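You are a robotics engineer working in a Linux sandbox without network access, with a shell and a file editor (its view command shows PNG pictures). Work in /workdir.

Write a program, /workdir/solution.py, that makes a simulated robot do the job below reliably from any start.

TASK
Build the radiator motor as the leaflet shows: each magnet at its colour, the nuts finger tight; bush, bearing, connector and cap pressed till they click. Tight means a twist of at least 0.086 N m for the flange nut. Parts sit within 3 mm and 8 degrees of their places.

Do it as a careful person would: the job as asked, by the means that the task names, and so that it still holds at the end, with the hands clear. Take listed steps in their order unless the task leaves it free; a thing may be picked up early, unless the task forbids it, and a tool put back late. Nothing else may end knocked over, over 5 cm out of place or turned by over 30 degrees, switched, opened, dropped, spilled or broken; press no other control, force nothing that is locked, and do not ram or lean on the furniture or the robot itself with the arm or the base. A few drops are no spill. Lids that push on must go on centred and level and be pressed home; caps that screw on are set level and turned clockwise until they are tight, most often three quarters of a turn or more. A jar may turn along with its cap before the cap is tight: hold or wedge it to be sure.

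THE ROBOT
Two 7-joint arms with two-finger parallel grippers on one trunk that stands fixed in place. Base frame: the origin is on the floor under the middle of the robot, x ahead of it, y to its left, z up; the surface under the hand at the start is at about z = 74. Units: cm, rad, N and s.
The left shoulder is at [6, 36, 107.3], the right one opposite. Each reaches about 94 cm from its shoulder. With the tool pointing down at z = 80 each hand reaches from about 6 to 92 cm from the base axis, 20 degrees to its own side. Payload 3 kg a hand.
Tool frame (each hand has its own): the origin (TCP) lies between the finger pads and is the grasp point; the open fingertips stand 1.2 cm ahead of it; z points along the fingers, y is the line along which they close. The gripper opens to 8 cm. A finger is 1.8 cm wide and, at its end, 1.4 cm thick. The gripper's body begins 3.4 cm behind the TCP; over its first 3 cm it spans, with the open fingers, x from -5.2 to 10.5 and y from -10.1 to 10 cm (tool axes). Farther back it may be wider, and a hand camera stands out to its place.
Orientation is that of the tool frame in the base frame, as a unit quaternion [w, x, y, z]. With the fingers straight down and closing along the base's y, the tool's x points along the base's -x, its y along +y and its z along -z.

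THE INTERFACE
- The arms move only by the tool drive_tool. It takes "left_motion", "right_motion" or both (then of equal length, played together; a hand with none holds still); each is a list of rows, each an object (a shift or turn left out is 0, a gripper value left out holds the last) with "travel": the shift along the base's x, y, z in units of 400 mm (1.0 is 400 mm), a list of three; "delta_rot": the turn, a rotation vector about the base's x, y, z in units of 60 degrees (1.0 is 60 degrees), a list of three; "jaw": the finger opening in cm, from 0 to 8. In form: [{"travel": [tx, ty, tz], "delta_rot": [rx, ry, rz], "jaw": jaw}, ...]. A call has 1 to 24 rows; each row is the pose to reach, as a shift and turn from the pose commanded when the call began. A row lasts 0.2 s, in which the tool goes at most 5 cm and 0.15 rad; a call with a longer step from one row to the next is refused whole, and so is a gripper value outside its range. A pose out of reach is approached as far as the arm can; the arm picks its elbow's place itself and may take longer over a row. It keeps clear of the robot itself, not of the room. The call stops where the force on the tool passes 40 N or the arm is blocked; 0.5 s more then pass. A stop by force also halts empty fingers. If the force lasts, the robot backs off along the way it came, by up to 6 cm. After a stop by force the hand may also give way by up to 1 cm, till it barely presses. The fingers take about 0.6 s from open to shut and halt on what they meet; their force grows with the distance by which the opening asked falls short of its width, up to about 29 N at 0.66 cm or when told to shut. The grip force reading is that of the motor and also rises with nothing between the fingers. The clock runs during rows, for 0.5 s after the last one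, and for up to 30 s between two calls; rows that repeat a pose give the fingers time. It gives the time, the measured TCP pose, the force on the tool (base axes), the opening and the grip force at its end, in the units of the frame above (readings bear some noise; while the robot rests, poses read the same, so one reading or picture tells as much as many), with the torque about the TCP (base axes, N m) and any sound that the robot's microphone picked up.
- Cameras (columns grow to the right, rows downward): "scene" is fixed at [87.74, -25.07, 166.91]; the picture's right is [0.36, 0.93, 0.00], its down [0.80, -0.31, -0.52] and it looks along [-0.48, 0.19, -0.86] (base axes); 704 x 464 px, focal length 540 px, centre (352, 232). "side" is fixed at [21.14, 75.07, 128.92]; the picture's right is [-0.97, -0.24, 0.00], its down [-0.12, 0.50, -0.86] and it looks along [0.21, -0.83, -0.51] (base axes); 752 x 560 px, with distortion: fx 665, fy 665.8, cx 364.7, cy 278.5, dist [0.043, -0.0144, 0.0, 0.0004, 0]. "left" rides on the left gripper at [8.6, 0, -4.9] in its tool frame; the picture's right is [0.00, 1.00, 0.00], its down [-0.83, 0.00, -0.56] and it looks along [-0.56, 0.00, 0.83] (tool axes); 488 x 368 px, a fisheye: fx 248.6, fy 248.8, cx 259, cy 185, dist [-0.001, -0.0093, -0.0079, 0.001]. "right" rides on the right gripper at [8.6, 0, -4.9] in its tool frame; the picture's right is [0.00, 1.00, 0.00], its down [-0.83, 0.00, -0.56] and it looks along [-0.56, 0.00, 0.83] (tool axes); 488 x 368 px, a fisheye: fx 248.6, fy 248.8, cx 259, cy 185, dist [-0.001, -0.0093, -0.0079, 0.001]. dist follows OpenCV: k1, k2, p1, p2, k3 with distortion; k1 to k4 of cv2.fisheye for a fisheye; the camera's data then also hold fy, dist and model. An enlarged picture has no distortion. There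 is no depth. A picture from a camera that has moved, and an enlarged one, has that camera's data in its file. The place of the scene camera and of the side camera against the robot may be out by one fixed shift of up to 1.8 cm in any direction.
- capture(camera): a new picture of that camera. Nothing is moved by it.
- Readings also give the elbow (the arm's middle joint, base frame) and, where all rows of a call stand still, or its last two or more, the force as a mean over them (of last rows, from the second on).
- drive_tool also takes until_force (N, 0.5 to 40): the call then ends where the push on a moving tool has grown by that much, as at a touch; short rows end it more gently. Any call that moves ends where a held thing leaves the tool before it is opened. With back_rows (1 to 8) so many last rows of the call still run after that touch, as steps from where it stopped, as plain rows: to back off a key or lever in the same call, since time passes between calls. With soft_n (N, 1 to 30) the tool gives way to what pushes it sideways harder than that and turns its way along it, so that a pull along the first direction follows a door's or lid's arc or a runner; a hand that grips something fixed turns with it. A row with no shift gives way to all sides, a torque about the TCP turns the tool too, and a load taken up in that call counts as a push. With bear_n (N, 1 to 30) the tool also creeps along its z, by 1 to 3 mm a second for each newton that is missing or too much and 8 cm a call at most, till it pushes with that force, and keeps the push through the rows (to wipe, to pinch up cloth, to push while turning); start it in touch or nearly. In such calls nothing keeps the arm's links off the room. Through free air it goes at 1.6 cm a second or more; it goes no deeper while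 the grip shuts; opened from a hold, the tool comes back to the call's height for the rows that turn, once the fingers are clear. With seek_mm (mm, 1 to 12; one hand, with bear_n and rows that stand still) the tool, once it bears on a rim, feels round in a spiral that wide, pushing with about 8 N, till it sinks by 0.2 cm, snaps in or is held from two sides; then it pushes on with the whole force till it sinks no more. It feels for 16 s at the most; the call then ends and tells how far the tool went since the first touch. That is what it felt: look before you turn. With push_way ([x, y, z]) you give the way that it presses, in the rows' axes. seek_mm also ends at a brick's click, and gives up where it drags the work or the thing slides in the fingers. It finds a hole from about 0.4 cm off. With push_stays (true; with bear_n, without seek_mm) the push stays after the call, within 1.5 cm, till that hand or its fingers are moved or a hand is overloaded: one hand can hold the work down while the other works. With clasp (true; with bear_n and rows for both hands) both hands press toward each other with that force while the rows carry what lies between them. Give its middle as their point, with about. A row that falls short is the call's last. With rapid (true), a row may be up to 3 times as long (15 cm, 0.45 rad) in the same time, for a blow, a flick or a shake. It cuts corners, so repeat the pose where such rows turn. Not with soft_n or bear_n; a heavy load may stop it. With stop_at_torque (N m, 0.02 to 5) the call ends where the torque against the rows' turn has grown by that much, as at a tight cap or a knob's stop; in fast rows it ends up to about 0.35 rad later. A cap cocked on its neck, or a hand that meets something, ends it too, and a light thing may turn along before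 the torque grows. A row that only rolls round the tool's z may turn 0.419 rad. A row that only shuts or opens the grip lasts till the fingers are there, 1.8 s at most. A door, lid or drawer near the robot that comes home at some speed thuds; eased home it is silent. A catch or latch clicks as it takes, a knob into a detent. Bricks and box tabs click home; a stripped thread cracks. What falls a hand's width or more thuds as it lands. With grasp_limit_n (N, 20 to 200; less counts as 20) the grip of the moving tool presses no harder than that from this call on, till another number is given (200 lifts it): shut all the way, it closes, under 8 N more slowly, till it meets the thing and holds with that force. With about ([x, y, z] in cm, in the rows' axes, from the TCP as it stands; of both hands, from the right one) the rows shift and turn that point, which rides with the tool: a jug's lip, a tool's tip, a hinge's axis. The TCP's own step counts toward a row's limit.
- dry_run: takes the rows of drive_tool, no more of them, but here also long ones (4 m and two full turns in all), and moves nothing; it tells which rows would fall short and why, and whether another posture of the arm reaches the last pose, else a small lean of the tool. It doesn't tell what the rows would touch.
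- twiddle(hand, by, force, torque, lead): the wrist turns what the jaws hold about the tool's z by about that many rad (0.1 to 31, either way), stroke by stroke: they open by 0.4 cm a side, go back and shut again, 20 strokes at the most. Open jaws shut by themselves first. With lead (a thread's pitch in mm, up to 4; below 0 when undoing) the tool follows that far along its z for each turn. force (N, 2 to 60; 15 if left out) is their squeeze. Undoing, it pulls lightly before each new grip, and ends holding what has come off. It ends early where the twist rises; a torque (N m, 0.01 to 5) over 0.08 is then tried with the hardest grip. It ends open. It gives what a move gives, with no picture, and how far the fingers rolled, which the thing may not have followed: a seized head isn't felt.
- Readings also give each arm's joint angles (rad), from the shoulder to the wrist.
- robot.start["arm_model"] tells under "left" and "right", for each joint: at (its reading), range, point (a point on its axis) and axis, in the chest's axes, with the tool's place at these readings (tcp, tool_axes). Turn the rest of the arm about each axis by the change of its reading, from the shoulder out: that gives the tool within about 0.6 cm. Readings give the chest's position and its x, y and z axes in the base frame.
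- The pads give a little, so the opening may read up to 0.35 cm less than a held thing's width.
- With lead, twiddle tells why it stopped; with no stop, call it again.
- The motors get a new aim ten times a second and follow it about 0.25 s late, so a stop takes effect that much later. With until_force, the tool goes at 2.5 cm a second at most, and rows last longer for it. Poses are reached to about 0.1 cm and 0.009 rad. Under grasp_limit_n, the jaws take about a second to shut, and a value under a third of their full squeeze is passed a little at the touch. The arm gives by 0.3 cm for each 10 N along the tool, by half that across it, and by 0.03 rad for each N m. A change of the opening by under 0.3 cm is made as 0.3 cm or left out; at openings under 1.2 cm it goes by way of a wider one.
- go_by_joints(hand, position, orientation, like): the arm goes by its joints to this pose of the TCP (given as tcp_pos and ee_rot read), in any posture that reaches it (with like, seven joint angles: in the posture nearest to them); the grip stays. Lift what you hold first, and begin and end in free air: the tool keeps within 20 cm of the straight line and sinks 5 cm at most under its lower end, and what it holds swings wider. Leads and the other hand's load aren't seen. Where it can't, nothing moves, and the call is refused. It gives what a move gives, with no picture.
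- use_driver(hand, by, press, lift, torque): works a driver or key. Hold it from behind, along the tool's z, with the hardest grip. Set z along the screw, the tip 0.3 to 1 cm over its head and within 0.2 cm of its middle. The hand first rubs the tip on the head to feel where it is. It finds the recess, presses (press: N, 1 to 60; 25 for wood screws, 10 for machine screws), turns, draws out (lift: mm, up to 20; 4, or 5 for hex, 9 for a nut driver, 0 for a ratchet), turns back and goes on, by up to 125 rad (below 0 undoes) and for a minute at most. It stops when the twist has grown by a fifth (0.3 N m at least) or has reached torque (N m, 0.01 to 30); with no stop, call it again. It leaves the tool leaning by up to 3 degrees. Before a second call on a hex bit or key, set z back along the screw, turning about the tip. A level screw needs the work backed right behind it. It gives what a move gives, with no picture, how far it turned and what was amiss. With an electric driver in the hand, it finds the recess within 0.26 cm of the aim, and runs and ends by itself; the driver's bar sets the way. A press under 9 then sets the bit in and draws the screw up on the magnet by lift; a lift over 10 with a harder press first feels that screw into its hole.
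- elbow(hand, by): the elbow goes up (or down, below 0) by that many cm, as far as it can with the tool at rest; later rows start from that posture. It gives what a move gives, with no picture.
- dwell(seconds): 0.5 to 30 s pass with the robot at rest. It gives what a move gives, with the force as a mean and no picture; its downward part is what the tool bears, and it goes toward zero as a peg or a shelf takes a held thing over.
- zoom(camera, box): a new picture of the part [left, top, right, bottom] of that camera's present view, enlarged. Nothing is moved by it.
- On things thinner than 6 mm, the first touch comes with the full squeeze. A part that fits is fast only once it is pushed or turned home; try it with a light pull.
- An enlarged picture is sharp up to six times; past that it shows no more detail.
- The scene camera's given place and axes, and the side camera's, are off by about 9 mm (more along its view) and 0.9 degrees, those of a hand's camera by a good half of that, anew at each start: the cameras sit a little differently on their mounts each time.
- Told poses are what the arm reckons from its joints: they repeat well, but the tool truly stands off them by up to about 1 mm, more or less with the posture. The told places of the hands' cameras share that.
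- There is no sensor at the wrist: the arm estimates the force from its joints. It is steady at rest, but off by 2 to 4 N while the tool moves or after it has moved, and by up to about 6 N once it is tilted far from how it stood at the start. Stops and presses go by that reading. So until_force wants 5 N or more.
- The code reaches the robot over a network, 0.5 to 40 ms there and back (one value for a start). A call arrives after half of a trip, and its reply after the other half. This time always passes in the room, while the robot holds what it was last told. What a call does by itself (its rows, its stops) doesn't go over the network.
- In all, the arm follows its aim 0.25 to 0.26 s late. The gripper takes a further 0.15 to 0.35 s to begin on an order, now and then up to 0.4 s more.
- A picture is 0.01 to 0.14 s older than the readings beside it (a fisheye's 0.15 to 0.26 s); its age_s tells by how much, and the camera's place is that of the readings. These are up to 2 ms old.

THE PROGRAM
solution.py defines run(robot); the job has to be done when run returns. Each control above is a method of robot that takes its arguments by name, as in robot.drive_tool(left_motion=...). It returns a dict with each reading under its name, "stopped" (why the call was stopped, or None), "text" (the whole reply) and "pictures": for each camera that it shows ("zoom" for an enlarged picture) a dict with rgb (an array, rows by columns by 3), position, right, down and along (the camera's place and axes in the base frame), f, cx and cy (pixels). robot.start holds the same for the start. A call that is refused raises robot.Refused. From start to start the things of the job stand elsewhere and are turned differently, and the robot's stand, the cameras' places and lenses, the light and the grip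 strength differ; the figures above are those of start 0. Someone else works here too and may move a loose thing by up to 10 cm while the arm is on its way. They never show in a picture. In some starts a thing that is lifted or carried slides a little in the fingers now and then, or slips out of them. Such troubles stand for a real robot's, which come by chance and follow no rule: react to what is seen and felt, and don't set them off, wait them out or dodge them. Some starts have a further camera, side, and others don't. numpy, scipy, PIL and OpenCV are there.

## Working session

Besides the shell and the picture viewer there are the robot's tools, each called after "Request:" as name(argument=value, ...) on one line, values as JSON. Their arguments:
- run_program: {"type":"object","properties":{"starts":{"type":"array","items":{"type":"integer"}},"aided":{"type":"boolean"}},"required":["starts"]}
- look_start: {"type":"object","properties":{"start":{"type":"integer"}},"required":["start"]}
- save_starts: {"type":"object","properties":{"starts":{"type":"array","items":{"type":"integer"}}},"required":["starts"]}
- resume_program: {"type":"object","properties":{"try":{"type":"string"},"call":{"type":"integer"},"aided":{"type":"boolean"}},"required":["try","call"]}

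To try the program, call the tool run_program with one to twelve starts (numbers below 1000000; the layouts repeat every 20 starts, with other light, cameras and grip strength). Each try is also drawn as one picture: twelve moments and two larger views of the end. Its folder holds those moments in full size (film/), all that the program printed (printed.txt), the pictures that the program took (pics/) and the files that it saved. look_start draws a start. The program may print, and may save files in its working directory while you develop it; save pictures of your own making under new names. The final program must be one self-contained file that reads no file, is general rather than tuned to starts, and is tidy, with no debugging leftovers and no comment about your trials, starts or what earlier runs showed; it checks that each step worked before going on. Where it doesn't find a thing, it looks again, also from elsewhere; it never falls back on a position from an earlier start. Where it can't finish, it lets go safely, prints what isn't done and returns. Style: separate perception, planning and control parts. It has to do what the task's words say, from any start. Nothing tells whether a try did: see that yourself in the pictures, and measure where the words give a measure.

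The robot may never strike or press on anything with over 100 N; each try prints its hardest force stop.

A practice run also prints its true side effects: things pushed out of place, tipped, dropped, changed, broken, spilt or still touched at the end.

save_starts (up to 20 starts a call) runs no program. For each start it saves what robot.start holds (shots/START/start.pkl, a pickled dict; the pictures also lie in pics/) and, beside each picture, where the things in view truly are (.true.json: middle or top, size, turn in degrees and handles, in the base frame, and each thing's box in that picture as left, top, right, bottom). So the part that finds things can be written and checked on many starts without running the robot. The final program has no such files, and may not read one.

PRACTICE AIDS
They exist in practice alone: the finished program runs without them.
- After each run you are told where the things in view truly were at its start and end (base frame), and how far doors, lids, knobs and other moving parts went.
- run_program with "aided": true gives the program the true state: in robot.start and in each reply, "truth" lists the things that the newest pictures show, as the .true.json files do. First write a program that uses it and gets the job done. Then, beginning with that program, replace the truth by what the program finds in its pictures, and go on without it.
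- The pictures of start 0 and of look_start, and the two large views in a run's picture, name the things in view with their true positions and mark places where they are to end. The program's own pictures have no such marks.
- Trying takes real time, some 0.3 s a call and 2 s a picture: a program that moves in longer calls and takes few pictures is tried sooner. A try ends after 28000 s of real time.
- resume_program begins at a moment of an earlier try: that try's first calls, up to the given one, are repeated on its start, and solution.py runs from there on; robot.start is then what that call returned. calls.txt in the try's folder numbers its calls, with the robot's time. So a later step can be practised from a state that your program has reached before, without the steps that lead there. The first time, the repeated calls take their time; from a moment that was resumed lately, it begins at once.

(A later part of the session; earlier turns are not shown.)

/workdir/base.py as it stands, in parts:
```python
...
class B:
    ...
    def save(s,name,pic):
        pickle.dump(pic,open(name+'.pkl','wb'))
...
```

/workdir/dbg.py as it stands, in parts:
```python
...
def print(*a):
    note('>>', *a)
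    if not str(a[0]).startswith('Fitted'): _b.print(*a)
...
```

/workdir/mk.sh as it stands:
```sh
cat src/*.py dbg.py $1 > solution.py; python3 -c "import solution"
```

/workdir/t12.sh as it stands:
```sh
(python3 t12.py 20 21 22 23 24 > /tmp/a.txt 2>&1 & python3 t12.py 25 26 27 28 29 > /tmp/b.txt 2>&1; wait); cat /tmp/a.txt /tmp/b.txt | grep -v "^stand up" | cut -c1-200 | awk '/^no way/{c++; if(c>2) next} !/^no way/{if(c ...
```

```bash
cd /workdir && cp -r src src_035 && export OMP_NUM_THREADS=1 && sh mk.sh && (timeout 500 sh t12.sh 2>&1 | tail -30); sh final.sh && cp final.py solution.py && wc solution.py && head -40 solution.py
```

```text
drawn in [35.111 27.998 79.754] [ 0.453  0.219  0.032  2.679 -0.708  0.876 -0.24 ]
  edge blue magnet 2.9 [8.1 0.  3. ]
drawn in [ 26.625 -22.521  78.674] [ 0.729  0.08  -0.202  2.938  0.739  0.516 -2.959]
drawn in [ 34.565 -22.538  78.695] [ 0.67   0.202 -0.275  2.725  0.603  0.626 -2.939]
  edge brush 3.1 [ 7.9 -0.   3. ]
drawn in [ 27.222 -16.715  78.794] [ 1.005  0.114 -0.24   2.882 -0.226  0.412 -0.218]
drawn in [ 34.389 -16.715  78.801] [ 0.924  0.208 -0.277  2.723 -0.2    0.465 -0.365]
  edge nut 3.8 [ 7.2 -0.   3. ]
drawn in [ 31.777 -21.587  79.591] [ 0.751  0.071 -0.237  2.942 -0.101  0.265 -0.213]
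drawn in [ 34.154 -21.575  79.602] [ 0.728  0.106 -0.239  2.881 -0.073  0.29  -0.266]
  edge nut 8.6 [ 2.4 -0.   3. ]
no way right [29.004 -6.198 87.002] [ 33.076 -11.736  79.714] [-30. -28.   0.] [ 1.481  0.142 -0.518  2.465 -0.045  1.031 -0.199]
no way right [29.004 -6.198 87.002] [ 33.345 -11.891  79.803] [-30. -24.   0.] [ 1.481  0.142 -0.518  2.465 -0.045  1.031 -0.199]
  ...4
drawn in [27.482 -9.923 79.508] [ 1.687  0.218 -0.594  2.789  1.4    0.219 -1.5  ]
drawn in [34.627 -9.975 79.553] [ 1.586  0.314 -0.69   2.667  1.233  0.333 -1.496]
  edge connector 3.9 [ 7.1 -0.   3. ]
  MANY connector 2
swings [1, 4] [0.59, 0.93] 27
== 29 [52.14 -2.07]
drawn in [ 32.412 -28.155  78.555] [-0.242  0.124  0.48   2.897 -0.328  0.425  0.038]
drawn in [ 39.307 -28.147  78.587] [-0.243  0.24   0.433  2.694 -0.382  0.53   0.027]
  edge bush 4.2 [ 6.8 -0.   3. ]
drawn in [36.041  2.237 81.424] [ 0.961  0.323 -0.05   2.437  0.043  0.383  0.486]
drawn in [39.764  2.228 81.426] [ 0.911  0.368 -0.058  2.355  0.051  0.419  0.422]
  edge red magnet 7.3 [ 3.7 -0.   3. ]
drawn in [ 30.975 -16.974  78.449] [ 0.602  0.157  0.014  2.951 -0.128  0.034 -0.566]
drawn in [ 39.642 -16.945  78.459] [ 0.432  0.253  0.059  2.736 -0.103  0.153 -0.718]
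  edge bearing 2.3 [ 8.7 -0.   3. ]
swings [0, 5] [0.58, 0.76] 25
2702 lines; longest 120
unused ['_', 'run']
undefined set()
  2702  16338 132259 solution.py
"""Builds the radiator motor of the leaflet with two arms and their hand cameras.

Units are cm, rad, N and s; poses are 4x4 matrices. The file has five parts:
geometry, shapes, perception, planning and control.
"""
import collections
import copy
import functools
import itertools
import re

import cv2
import numpy as np
from scipy import ndimage
from scipy.optimize import least_squares
from scipy.spatial.transform import Rotation

# =============================================================================
# Geometry
# =============================================================================

X, Y, Z = np.eye(3)
DEG = np.pi / 180


def vec(*values):
    return np.array(values, float)


def unit(v):
    return np.asarray(v, float) / (np.linalg.norm(v, axis=-1, keepdims=True) + 1e-12)


def turn(rotvec):
    return cv2.Rodrigues(np.asarray(rotvec, float))[0]


def turn_of(R):
    return Rotation.from_matrix(R).as_rotvec()
```

Request:
run_program(starts=[203,206,209,211,214,217])

```text
start 203: the program ran to its end; ended at 1903 s after 896 calls; force stops 0; side effects: none; picture: runs/035_start203/film.png
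truly, at the start (base frame, cm): red field magnet middle [40.9, 34.7, 76.3], turned -164.0 degrees; blue field magnet middle [35.6, 27.5, 76.3], turned -90.0 degrees; red field magnet middle [32.7, 10.7, 76.3], turned 42.0 degrees; blue field magnet middle [27.2, 23.7, 75.4], turned -79.0 degrees; rewound armature middle [51.1, -13.0, 78.4], turned -90.0 degrees; brush plate middle [52.4, 17.3, 75.7], turned 94.0 degrees; carbon brush middle [27.4, -18.2, 74.5], turned -119.0 degrees; carbon brush middle [28.3, 5.0, 74.5], turned 139.0 degrees; carbon brush middle [57.0, -20.4, 75.4], turned 48.0 degrees; carbon brush middle [35.0, -36.1, 74.5], turned -176.0 degrees; nylon spacer middle [59.3, -36.2, 74.3], turned -64.0 degrees; motor end shield middle [58.1, 33.8, 75.7], turned 77.0 degrees; bronze bush middle [66.9, -28.7, 74.5], turned -168.0 degrees; shaft bearing middle [44.7, -26.2, 75.3], turned -176.0 degrees; flange nut middle [34.1, -13.0, 75.3], turned -90.0 degrees; flange nut middle [32.9, -19.4, 75.3], turned 38.0 degrees
truly, at the end (base frame, cm): red field magnet middle [47.1, -1.1, 77.5], turned -90.0 degrees; blue field magnet middle [43.1, 3.0, 77.5], turned 180.0 degrees; red field magnet middle [47.1, 7.0, 77.5], turned 90.0 degrees; blue field magnet middle [51.1, 3.0, 77.5], turned 0.0 degrees; rewound armature middle [47.1, 3.0, 78.8], turned -74.0 degrees; brush plate middle [46.0, 3.0, 80.1], turned -90.0 degrees; carbon brush middle [49.6, 3.0, 80.1], turned 179.0 degrees; carbon brush middle [47.1, 0.4, 80.1], turned 90.0 degrees; carbon brush middle [47.0, 5.5, 80.1], turned 90.0 degrees; carbon brush middle [44.5, 3.0, 80.1], turned 0.0 degrees; nylon spacer middle [47.1, 2.9, 81.0], turned -18.0 degrees; motor end shield middle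 [46.9, 3.0, 81.7], turned -90.0 degrees; bronze bush middle [47.1, 3.0, 75.8], turned -123.0 degrees; shaft bearing middle [47.1, 3.0, 81.8], turned -143.0 degrees; flange nut middle [51.0, 7.6, 81.6], turned -73.0 degrees; flange nut middle [42.5, -0.9, 81.6], turned 56.0 degrees
Fitted: bush.
Fitted: red magnet.
Fitted: red magnet.
Fitted: blue magnet.
Fitted: blue magnet.
Fitted: armature.
Fitted: plate.
Fitted: brush.
Fitted: brush.
Fitted: brush.
Fitted: brush.
Fitted: spacer.
Fitted: bearing.
Fitted: shield.
Fitted: nut.
Fitted: nut.
Fitted: nut.
Fitted: nut.
Fitted: cap.
Fitted: connector.

start 206: the program ran to its end; ended at 1819 s after 852 calls; force stops 0; side effects: none; picture: runs/035_start206/film.png
truly, at the start (base frame, cm): red field magnet middle [36.5, 31.0, 75.4], turned -16.0 degrees; blue field magnet middle [40.6, 12.5, 76.3], turned -90.0 degrees; red field magnet middle [30.3, 1.6, 75.4], turned -177.0 degrees; blue field magnet middle [36.4, 6.8, 76.3], turned 89.0 degrees; rewound armature middle [37.0, -13.6, 78.4], turned -65.0 degrees; brush plate middle [58.8, 5.2, 75.7], turned 90.0 degrees; carbon brush middle [35.9, -50.7, 74.5], turned -94.0 degrees; carbon brush middle [64.7, -32.1, 75.1], turned 170.0 degrees; carbon brush middle [73.7, -40.9, 74.5], turned -13.0 degrees; carbon brush middle [60.0, -32.7, 75.4], turned 18.0 degrees; nylon spacer middle [61.3, -51.1, 74.3], turned -30.0 degrees; motor end shield middle [58.7, 19.9, 75.7], turned -14.0 degrees; bronze bush middle [61.8, -55.4, 74.5], turned 141.0 degrees; shaft bearing middle [32.9, -34.0, 74.4], turned 94.0 degrees; flange nut middle [39.1, -28.0, 75.3], turned -90.0 degrees; flange nut middle [51.4, -31.4, 75.3], turned -172.0 degrees
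truly, at the end (base frame, cm): red field magnet middle [52.1, -16.1, 77.5], turned -90.0 degrees; blue field magnet middle [48.1, -12.0, 77.5], turned -180.0 degrees; red field magnet middle [52.2, -7.9, 77.5], turned 90.0 degrees; blue field magnet middle [56.2, -12.0, 77.5], turned 0.0 degrees; rewound armature middle [52.1, -12.0, 78.8], turned -65.0 degrees; brush plate middle [51.0, -12.0, 80.1], turned -90.0 degrees; carbon brush middle [52.1, -14.5, 80.1], turned -89.0 degrees; carbon brush middle [54.7, -11.9, 80.1], turned -180.0 degrees; carbon brush middle [49.6, -12.0, 80.1], turned 0.0 degrees; carbon brush middle [52.2, -9.4, 80.1], turned 90.0 degrees; nylon spacer middle [52.1, -12.0, 81.0], turned 16.0 degrees; motor end shield middle [52.0, -12.0, 81.7], turned -90.0 degrees; bronze bush middle [52.1, -12.0, 75.8], turned -142.0 degrees; shaft bearing middle [52.1, -12.0, 81.8], turned 140.0 degrees; flange nut middle [47.5, -8.2, 81.6], turned -88.0 degrees; flange nut middle [56.0, -7.4, 81.6], turned 160.0 degrees
Fitted: bush.
Fitted: red magnet.
Fitted: red magnet.
Fitted: blue magnet.
Fitted: blue magnet.
Fitted: armature.
Fitted: plate.
Fitted: brush.
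Fitted: brush.
Fitted: brush.
Fitted: brush.
Fitted: spacer.
Fitted: bearing.
Fitted: shield.
Fitted: nut.
Fitted: nut.
Fitted: nut.
Fitted: nut.
Fitted: cap.
Fitted: connector.

start 209: the program ran to its end; ended at 1772 s after 799 calls; force stops 0; side effects: none; picture: runs/035_start209/film.png
truly, at the start (base frame, cm): red field magnet middle [43.3, 31.5, 76.3], turned 9.0 degrees; blue field magnet middle [40.6, 22.5, 76.3], turned -90.0 degrees; red field magnet middle [35.9, 2.7, 76.3], turned -68.0 degrees; blue field magnet middle [40.2, 11.6, 76.3], turned -111.0 degrees; rewound armature middle [62.7, -43.7, 77.5], turned -105.0 degrees; brush plate middle [54.5, 13.5, 75.7], turned -90.0 degrees; carbon brush middle [51.5, -28.4, 75.4], turned 32.0 degrees; carbon brush middle [67.9, -22.5, 74.5], turned 22.0 degrees; carbon brush middle [49.1, -42.6, 74.5], turned -105.0 degrees; carbon brush middle [51.6, -20.2, 75.4], turned -111.0 degrees; motor end shield middle [57.1, 29.0, 75.7], turned -179.0 degrees; bronze bush middle [32.8, -27.9, 74.5], turned -16.0 degrees; shaft bearing middle [31.0, -16.9, 74.4], turned -159.0 degrees; flange nut middle [39.1, -18.0, 75.3], turned -90.0 degrees; flange nut middle [40.9, -24.5, 75.3], turned 107.0 degrees; flange nut middle [46.3, -30.6, 75.3], turned 178.0 degrees
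truly, at the end (base frame, cm): red field magnet middle [52.1, 2.0, 77.5], turned 90.0 degrees; blue field magnet middle [56.1, -2.0, 77.5], turned 0.0 degrees; red field magnet middle [52.1, -6.1, 77.5], turned -89.0 degrees; blue field magnet middle [48.1, -2.0, 77.5], turned -180.0 degrees; rewound armature middle [52.1, -2.0, 78.8], turned -61.0 degrees; brush plate middle [51.0, -2.1, 80.1], turned -90.0 degrees; carbon brush middle [54.6, -2.1, 80.1], turned -1.0 degrees; carbon brush middle [52.1, -4.6, 80.1], turned 89.0 degrees; carbon brush middle [49.6, -2.1, 80.1], turned 180.0 degrees; carbon brush middle [52.1, 0.5, 80.1], turned -90.0 degrees; motor end shield middle [52.0, -2.0, 81.7], turned -90.0 degrees; bronze bush middle [52.1, -2.0, 75.8], turned 149.0 degrees; shaft bearing middle [52.1, -2.0, 81.8], turned -176.0 degrees; flange nut middle [56.0, -6.6, 81.6], turned -88.0 degrees; flange nut middle [47.5, 1.8, 81.6], turned 117.0 degrees; flange nut middle [47.5, -5.9, 81.6], turned -153.0 degrees
Fitted: bush.
Fitted: red magnet.
Fitted: red magnet.
Fitted: blue magnet.
Fitted: blue magnet.
Fitted: armature.
Fitted: plate.
Fitted: brush.
Fitted: brush.
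Fitted: brush.
Fitted: brush.
Fitted: spacer.
Fitted: bearing.
Fitted: shield.
Fitted: nut.
Fitted: nut.
Fitted: nut.
Fitted: nut.
Fitted: cap.
Fitted: connector.

start 211: the program ran to its end; ended at 1971 s after 914 calls; force stops 0; side effects: none; picture: runs/035_start211/film.png
truly, at the start (base frame, cm): red field magnet middle [26.9, 31.4, 75.4], turned 104.0 degrees; blue field magnet middle [35.6, 27.5, 76.3], turned -90.0 degrees; red field magnet middle [28.5, 9.8, 76.0], turned 83.0 degrees; blue field magnet middle [28.3, 19.6, 75.1], turned 134.0 degrees; rewound armature middle [54.6, -20.3, 78.4], turned -107.0 degrees; brush plate middle [49.5, 18.5, 75.7], turned -90.0 degrees; carbon brush middle [26.1, 3.6, 74.5], turned 33.0 degrees; carbon brush middle [26.6, -21.7, 74.5], turned 19.0 degrees; carbon brush middle [26.5, -10.6, 74.5], turned 122.0 degrees; carbon brush middle [74.5, -24.4, 74.5], turned -83.0 degrees; nylon spacer middle [32.1, -26.6, 75.2], turned 21.0 degrees; motor end shield middle [50.4, 32.3, 75.7], turned -90.0 degrees; bronze bush middle [31.8, -33.1, 75.0], turned -92.0 degrees; shaft bearing middle [32.6, -17.8, 75.3], turned 117.0 degrees; flange nut middle [34.1, -13.0, 75.3], turned -90.0 degrees; flange nut middle [39.0, -18.1, 75.3], turned -126.0 degrees
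truly, at the end (base frame, cm): red field magnet middle [47.1, 7.1, 77.5], turned 90.0 degrees; blue field magnet middle [43.1, 3.0, 77.5], turned 180.0 degrees; red field magnet middle [47.1, -1.0, 77.5], turned -89.0 degrees; blue field magnet middle [51.1, 3.0, 77.5], turned 0.0 degrees; rewound armature middle [47.1, 3.0, 78.8], turned -77.0 degrees; brush plate middle [46.0, 3.0, 80.1], turned -90.0 degrees; carbon brush middle [47.1, 0.4, 80.1], turned 90.0 degrees; carbon brush middle [44.6, 3.0, 80.1], turned 0.0 degrees; carbon brush middle [47.1, 5.5, 80.1], turned 89.0 degrees; carbon brush middle [49.7, 3.0, 80.1], turned 180.0 degrees; nylon spacer middle [47.1, 3.0, 81.0], turned 80.0 degrees; motor end shield middle [46.9, 3.0, 81.7], turned -90.0 degrees; bronze bush middle [47.1, 3.0, 75.8], turned 14.0 degrees; shaft bearing middle [47.1, 3.0, 81.8], turned 133.0 degrees; flange nut middle [51.0, 7.6, 81.6], turned -71.0 degrees; flange nut middle [42.5, -0.9, 81.6], turned -125.0 degrees
Fitted: bush.
Fitted: red magnet.
Fitted: red magnet.
Fitted: blue magnet.
Fitted: blue magnet.
Fitted: armature.
Fitted: plate.
Fitted: brush.
Fitted: brush.
Fitted: brush.
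Fitted: brush.
Fitted: spacer.
Fitted: bearing.
Fitted: shield.
Fitted: nut.
Fitted: nut.
Fitted: nut.
Fitted: nut.
Fitted: cap.
Fitted: connector.

start 214: the program ran to its end; ended at 1934 s after 949 calls; force stops 0; side effects: none; picture: runs/035_start214/film.png
truly, at the start (base frame, cm): red field magnet middle [47.0, 34.6, 76.3], turned -96.0 degrees; blue field magnet middle [40.6, 27.5, 76.3], turned -90.0 degrees; red field magnet middle [40.0, 17.4, 76.3], turned -116.0 degrees; blue field magnet middle [31.7, 15.8, 75.4], turned 157.0 degrees; rewound armature middle [48.9, -12.4, 78.4], turned 68.0 degrees; brush plate middle [54.5, 18.5, 75.7], turned -90.0 degrees; carbon brush middle [31.0, 1.4, 74.5], turned -178.0 degrees; carbon brush middle [44.8, -41.6, 74.5], turned -7.0 degrees; carbon brush middle [67.5, -25.0, 74.5], turned -137.0 degrees; carbon brush middle [46.6, -23.7, 75.4], turned -86.0 degrees; nylon spacer middle [43.3, -22.6, 75.2], turned -110.0 degrees; motor end shield middle [60.9, 33.5, 75.7], turned -63.0 degrees; bronze bush middle [48.2, -37.1, 74.5], turned 63.0 degrees; shaft bearing middle [62.4, -19.9, 75.3], turned 173.0 degrees; flange nut middle [39.1, -13.0, 75.3], turned -90.0 degrees; flange nut middle [41.5, -18.8, 75.3], turned 100.0 degrees
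truly, at the end (base frame, cm): red field magnet middle [52.1, 7.0, 77.5], turned 90.0 degrees; blue field magnet middle [48.1, 3.0, 77.5], turned -179.0 degrees; red field magnet middle [52.1, -1.0, 77.5], turned -90.0 degrees; blue field magnet middle [56.1, 3.0, 77.5], turned 0.0 degrees; rewound armature middle [52.1, 3.0, 78.8], turned 83.0 degrees; brush plate middle [51.0, 3.0, 80.1], turned -90.0 degrees; carbon brush middle [52.1, 0.4, 80.1], turned -90.0 degrees; carbon brush middle [49.6, 3.0, 80.1], turned 1.0 degrees; carbon brush middle [54.6, 3.0, 80.1], turned -179.0 degrees; carbon brush middle [52.1, 5.5, 80.1], turned -90.0 degrees; nylon spacer middle [52.1, 3.0, 81.0], turned -79.0 degrees; motor end shield middle [51.9, 3.0, 81.7], turned -90.0 degrees; bronze bush middle [52.1, 3.0, 75.8], turned 107.0 degrees; shaft bearing middle [52.1, 3.0, 81.8], turned -165.0 degrees; flange nut middle [47.5, 6.8, 81.6], turned -73.0 degrees; flange nut middle [56.0, 7.6, 81.6], turned 110.0 degrees
Fitted: bush.
Fitted: red magnet.
Fitted: red magnet.
The blue magnet did not go in: the left arm was stopped: stopped in row 6 (left hand): the held thing left the tool; the commanded pose is now the measured one.
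The blue magnet has to be taken again: the left arm was stopped: stopped in row 6 (left hand): the held thing left the tool; the commanded pose is now the measured one.
Fitted: blue magnet.
Fitted: blue magnet.
Fitted: armature.
Fitted: plate.
Fitted: brush.
The brush did not go in: the right arm was stopped: stopped in row 4 (right hand): the held thing left the tool; the commanded pose is now the measured one.
Fitted: brush.
Fitted: brush.
Fitted: brush.
Fitted: spacer.
Fitted: bearing.
The shield did not go in: the left arm was stopped: stopped in row 5 (left hand): the held thing left the tool; the commanded pose is now the measured one.
Fitted: shield.
Fitted: nut.
The nut did not go in: the right arm was stopped: stopped in row 5 (right hand): the held thing left the tool; the commanded pose is now the measured one.
Fitted: nut.
Fitted: nut.
Fitted: nut.
Fitted: cap.
Fitted: connector.

start 217: the program ran to its end; ended at 1879 s after 904 calls; force stops 0; side effects: none; picture: runs/035_start217/film.png
truly, at the start (base frame, cm): red field magnet middle [40.8, 32.3, 75.6], turned 108.0 degrees; blue field magnet middle [40.6, 22.5, 76.3], turned -90.0 degrees; red field magnet middle [40.6, 10.5, 76.3], turned -90.0 degrees; blue field magnet middle [37.2, 15.8, 76.3], turned 46.0 degrees; rewound armature middle [60.0, -24.2, 78.4], turned 27.0 degrees; brush plate middle [54.5, 13.5, 75.7], turned -90.0 degrees; carbon brush middle [72.1, -33.5, 74.5], turned 52.0 degrees; carbon brush middle [32.7, -14.0, 74.5], turned -133.0 degrees; carbon brush middle [46.0, -26.7, 75.4], turned -103.0 degrees; carbon brush middle [42.2, -23.4, 75.4], turned 54.0 degrees; nylon spacer middle [38.6, -45.1, 74.3], turned 145.0 degrees; motor end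 shield middle [57.2, 33.3, 75.7], turned -143.0 degrees; bronze bush middle [44.8, -43.5, 74.5], turned -107.0 degrees; shaft bearing middle [39.9, -29.4, 75.3], turned 52.0 degrees; flange nut middle [39.1, -18.0, 75.3], turned -90.0 degrees; flange nut middle [32.2, -17.8, 74.4], turned 124.0 degrees
truly, at the end (base frame, cm): red field magnet middle [52.1, 2.0, 77.5], turned 90.0 degrees; blue field magnet middle [48.0, -2.0, 77.5], turned -180.0 degrees; red field magnet middle [52.1, -6.0, 77.5], turned -90.0 degrees; blue field magnet middle [56.1, -2.0, 77.5], turned 0.0 degrees; rewound armature middle [52.1, -2.0, 78.8], turned 41.0 degrees; brush plate middle [51.0, -2.0, 80.1], turned -90.0 degrees; carbon brush middle [49.6, -2.0, 80.1], turned -1.0 degrees; carbon brush middle [52.1, 0.5, 80.1], turned -90.0 degrees; carbon brush middle [54.6, -2.0, 80.1], turned -180.0 degrees; carbon brush middle [52.1, -4.5, 80.1], turned 89.0 degrees; nylon spacer middle [52.1, -2.0, 81.0], turned -170.0 degrees; motor end shield middle [51.9, -2.0, 81.7], turned -90.0 degrees; bronze bush middle [52.1, -2.0, 75.8], turned -46.0 degrees; shaft bearing middle [52.1, -2.0, 81.8], turned 64.0 degrees; flange nut middle [55.9, -6.6, 81.6], turned -92.0 degrees; flange nut middle [47.5, 1.9, 81.6], turned 117.0 degrees
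Fitted: bush.
Fitted: red magnet.
Fitted: red magnet.
Fitted: blue magnet.
Fitted: blue magnet.
Fitted: armature.
The plate has to be taken again: the plate is not where it was.
Fitted: plate.
Fitted: brush.
Fitted: brush.
Fitted: brush.
Fitted: brush.
Fitted: spacer.
Fitted: bearing.
Fitted: shield.
Fitted: nut.
Fitted: nut.
Fitted: nut.
Fitted: nut.
Fitted: cap.
Fitted: connector.
```

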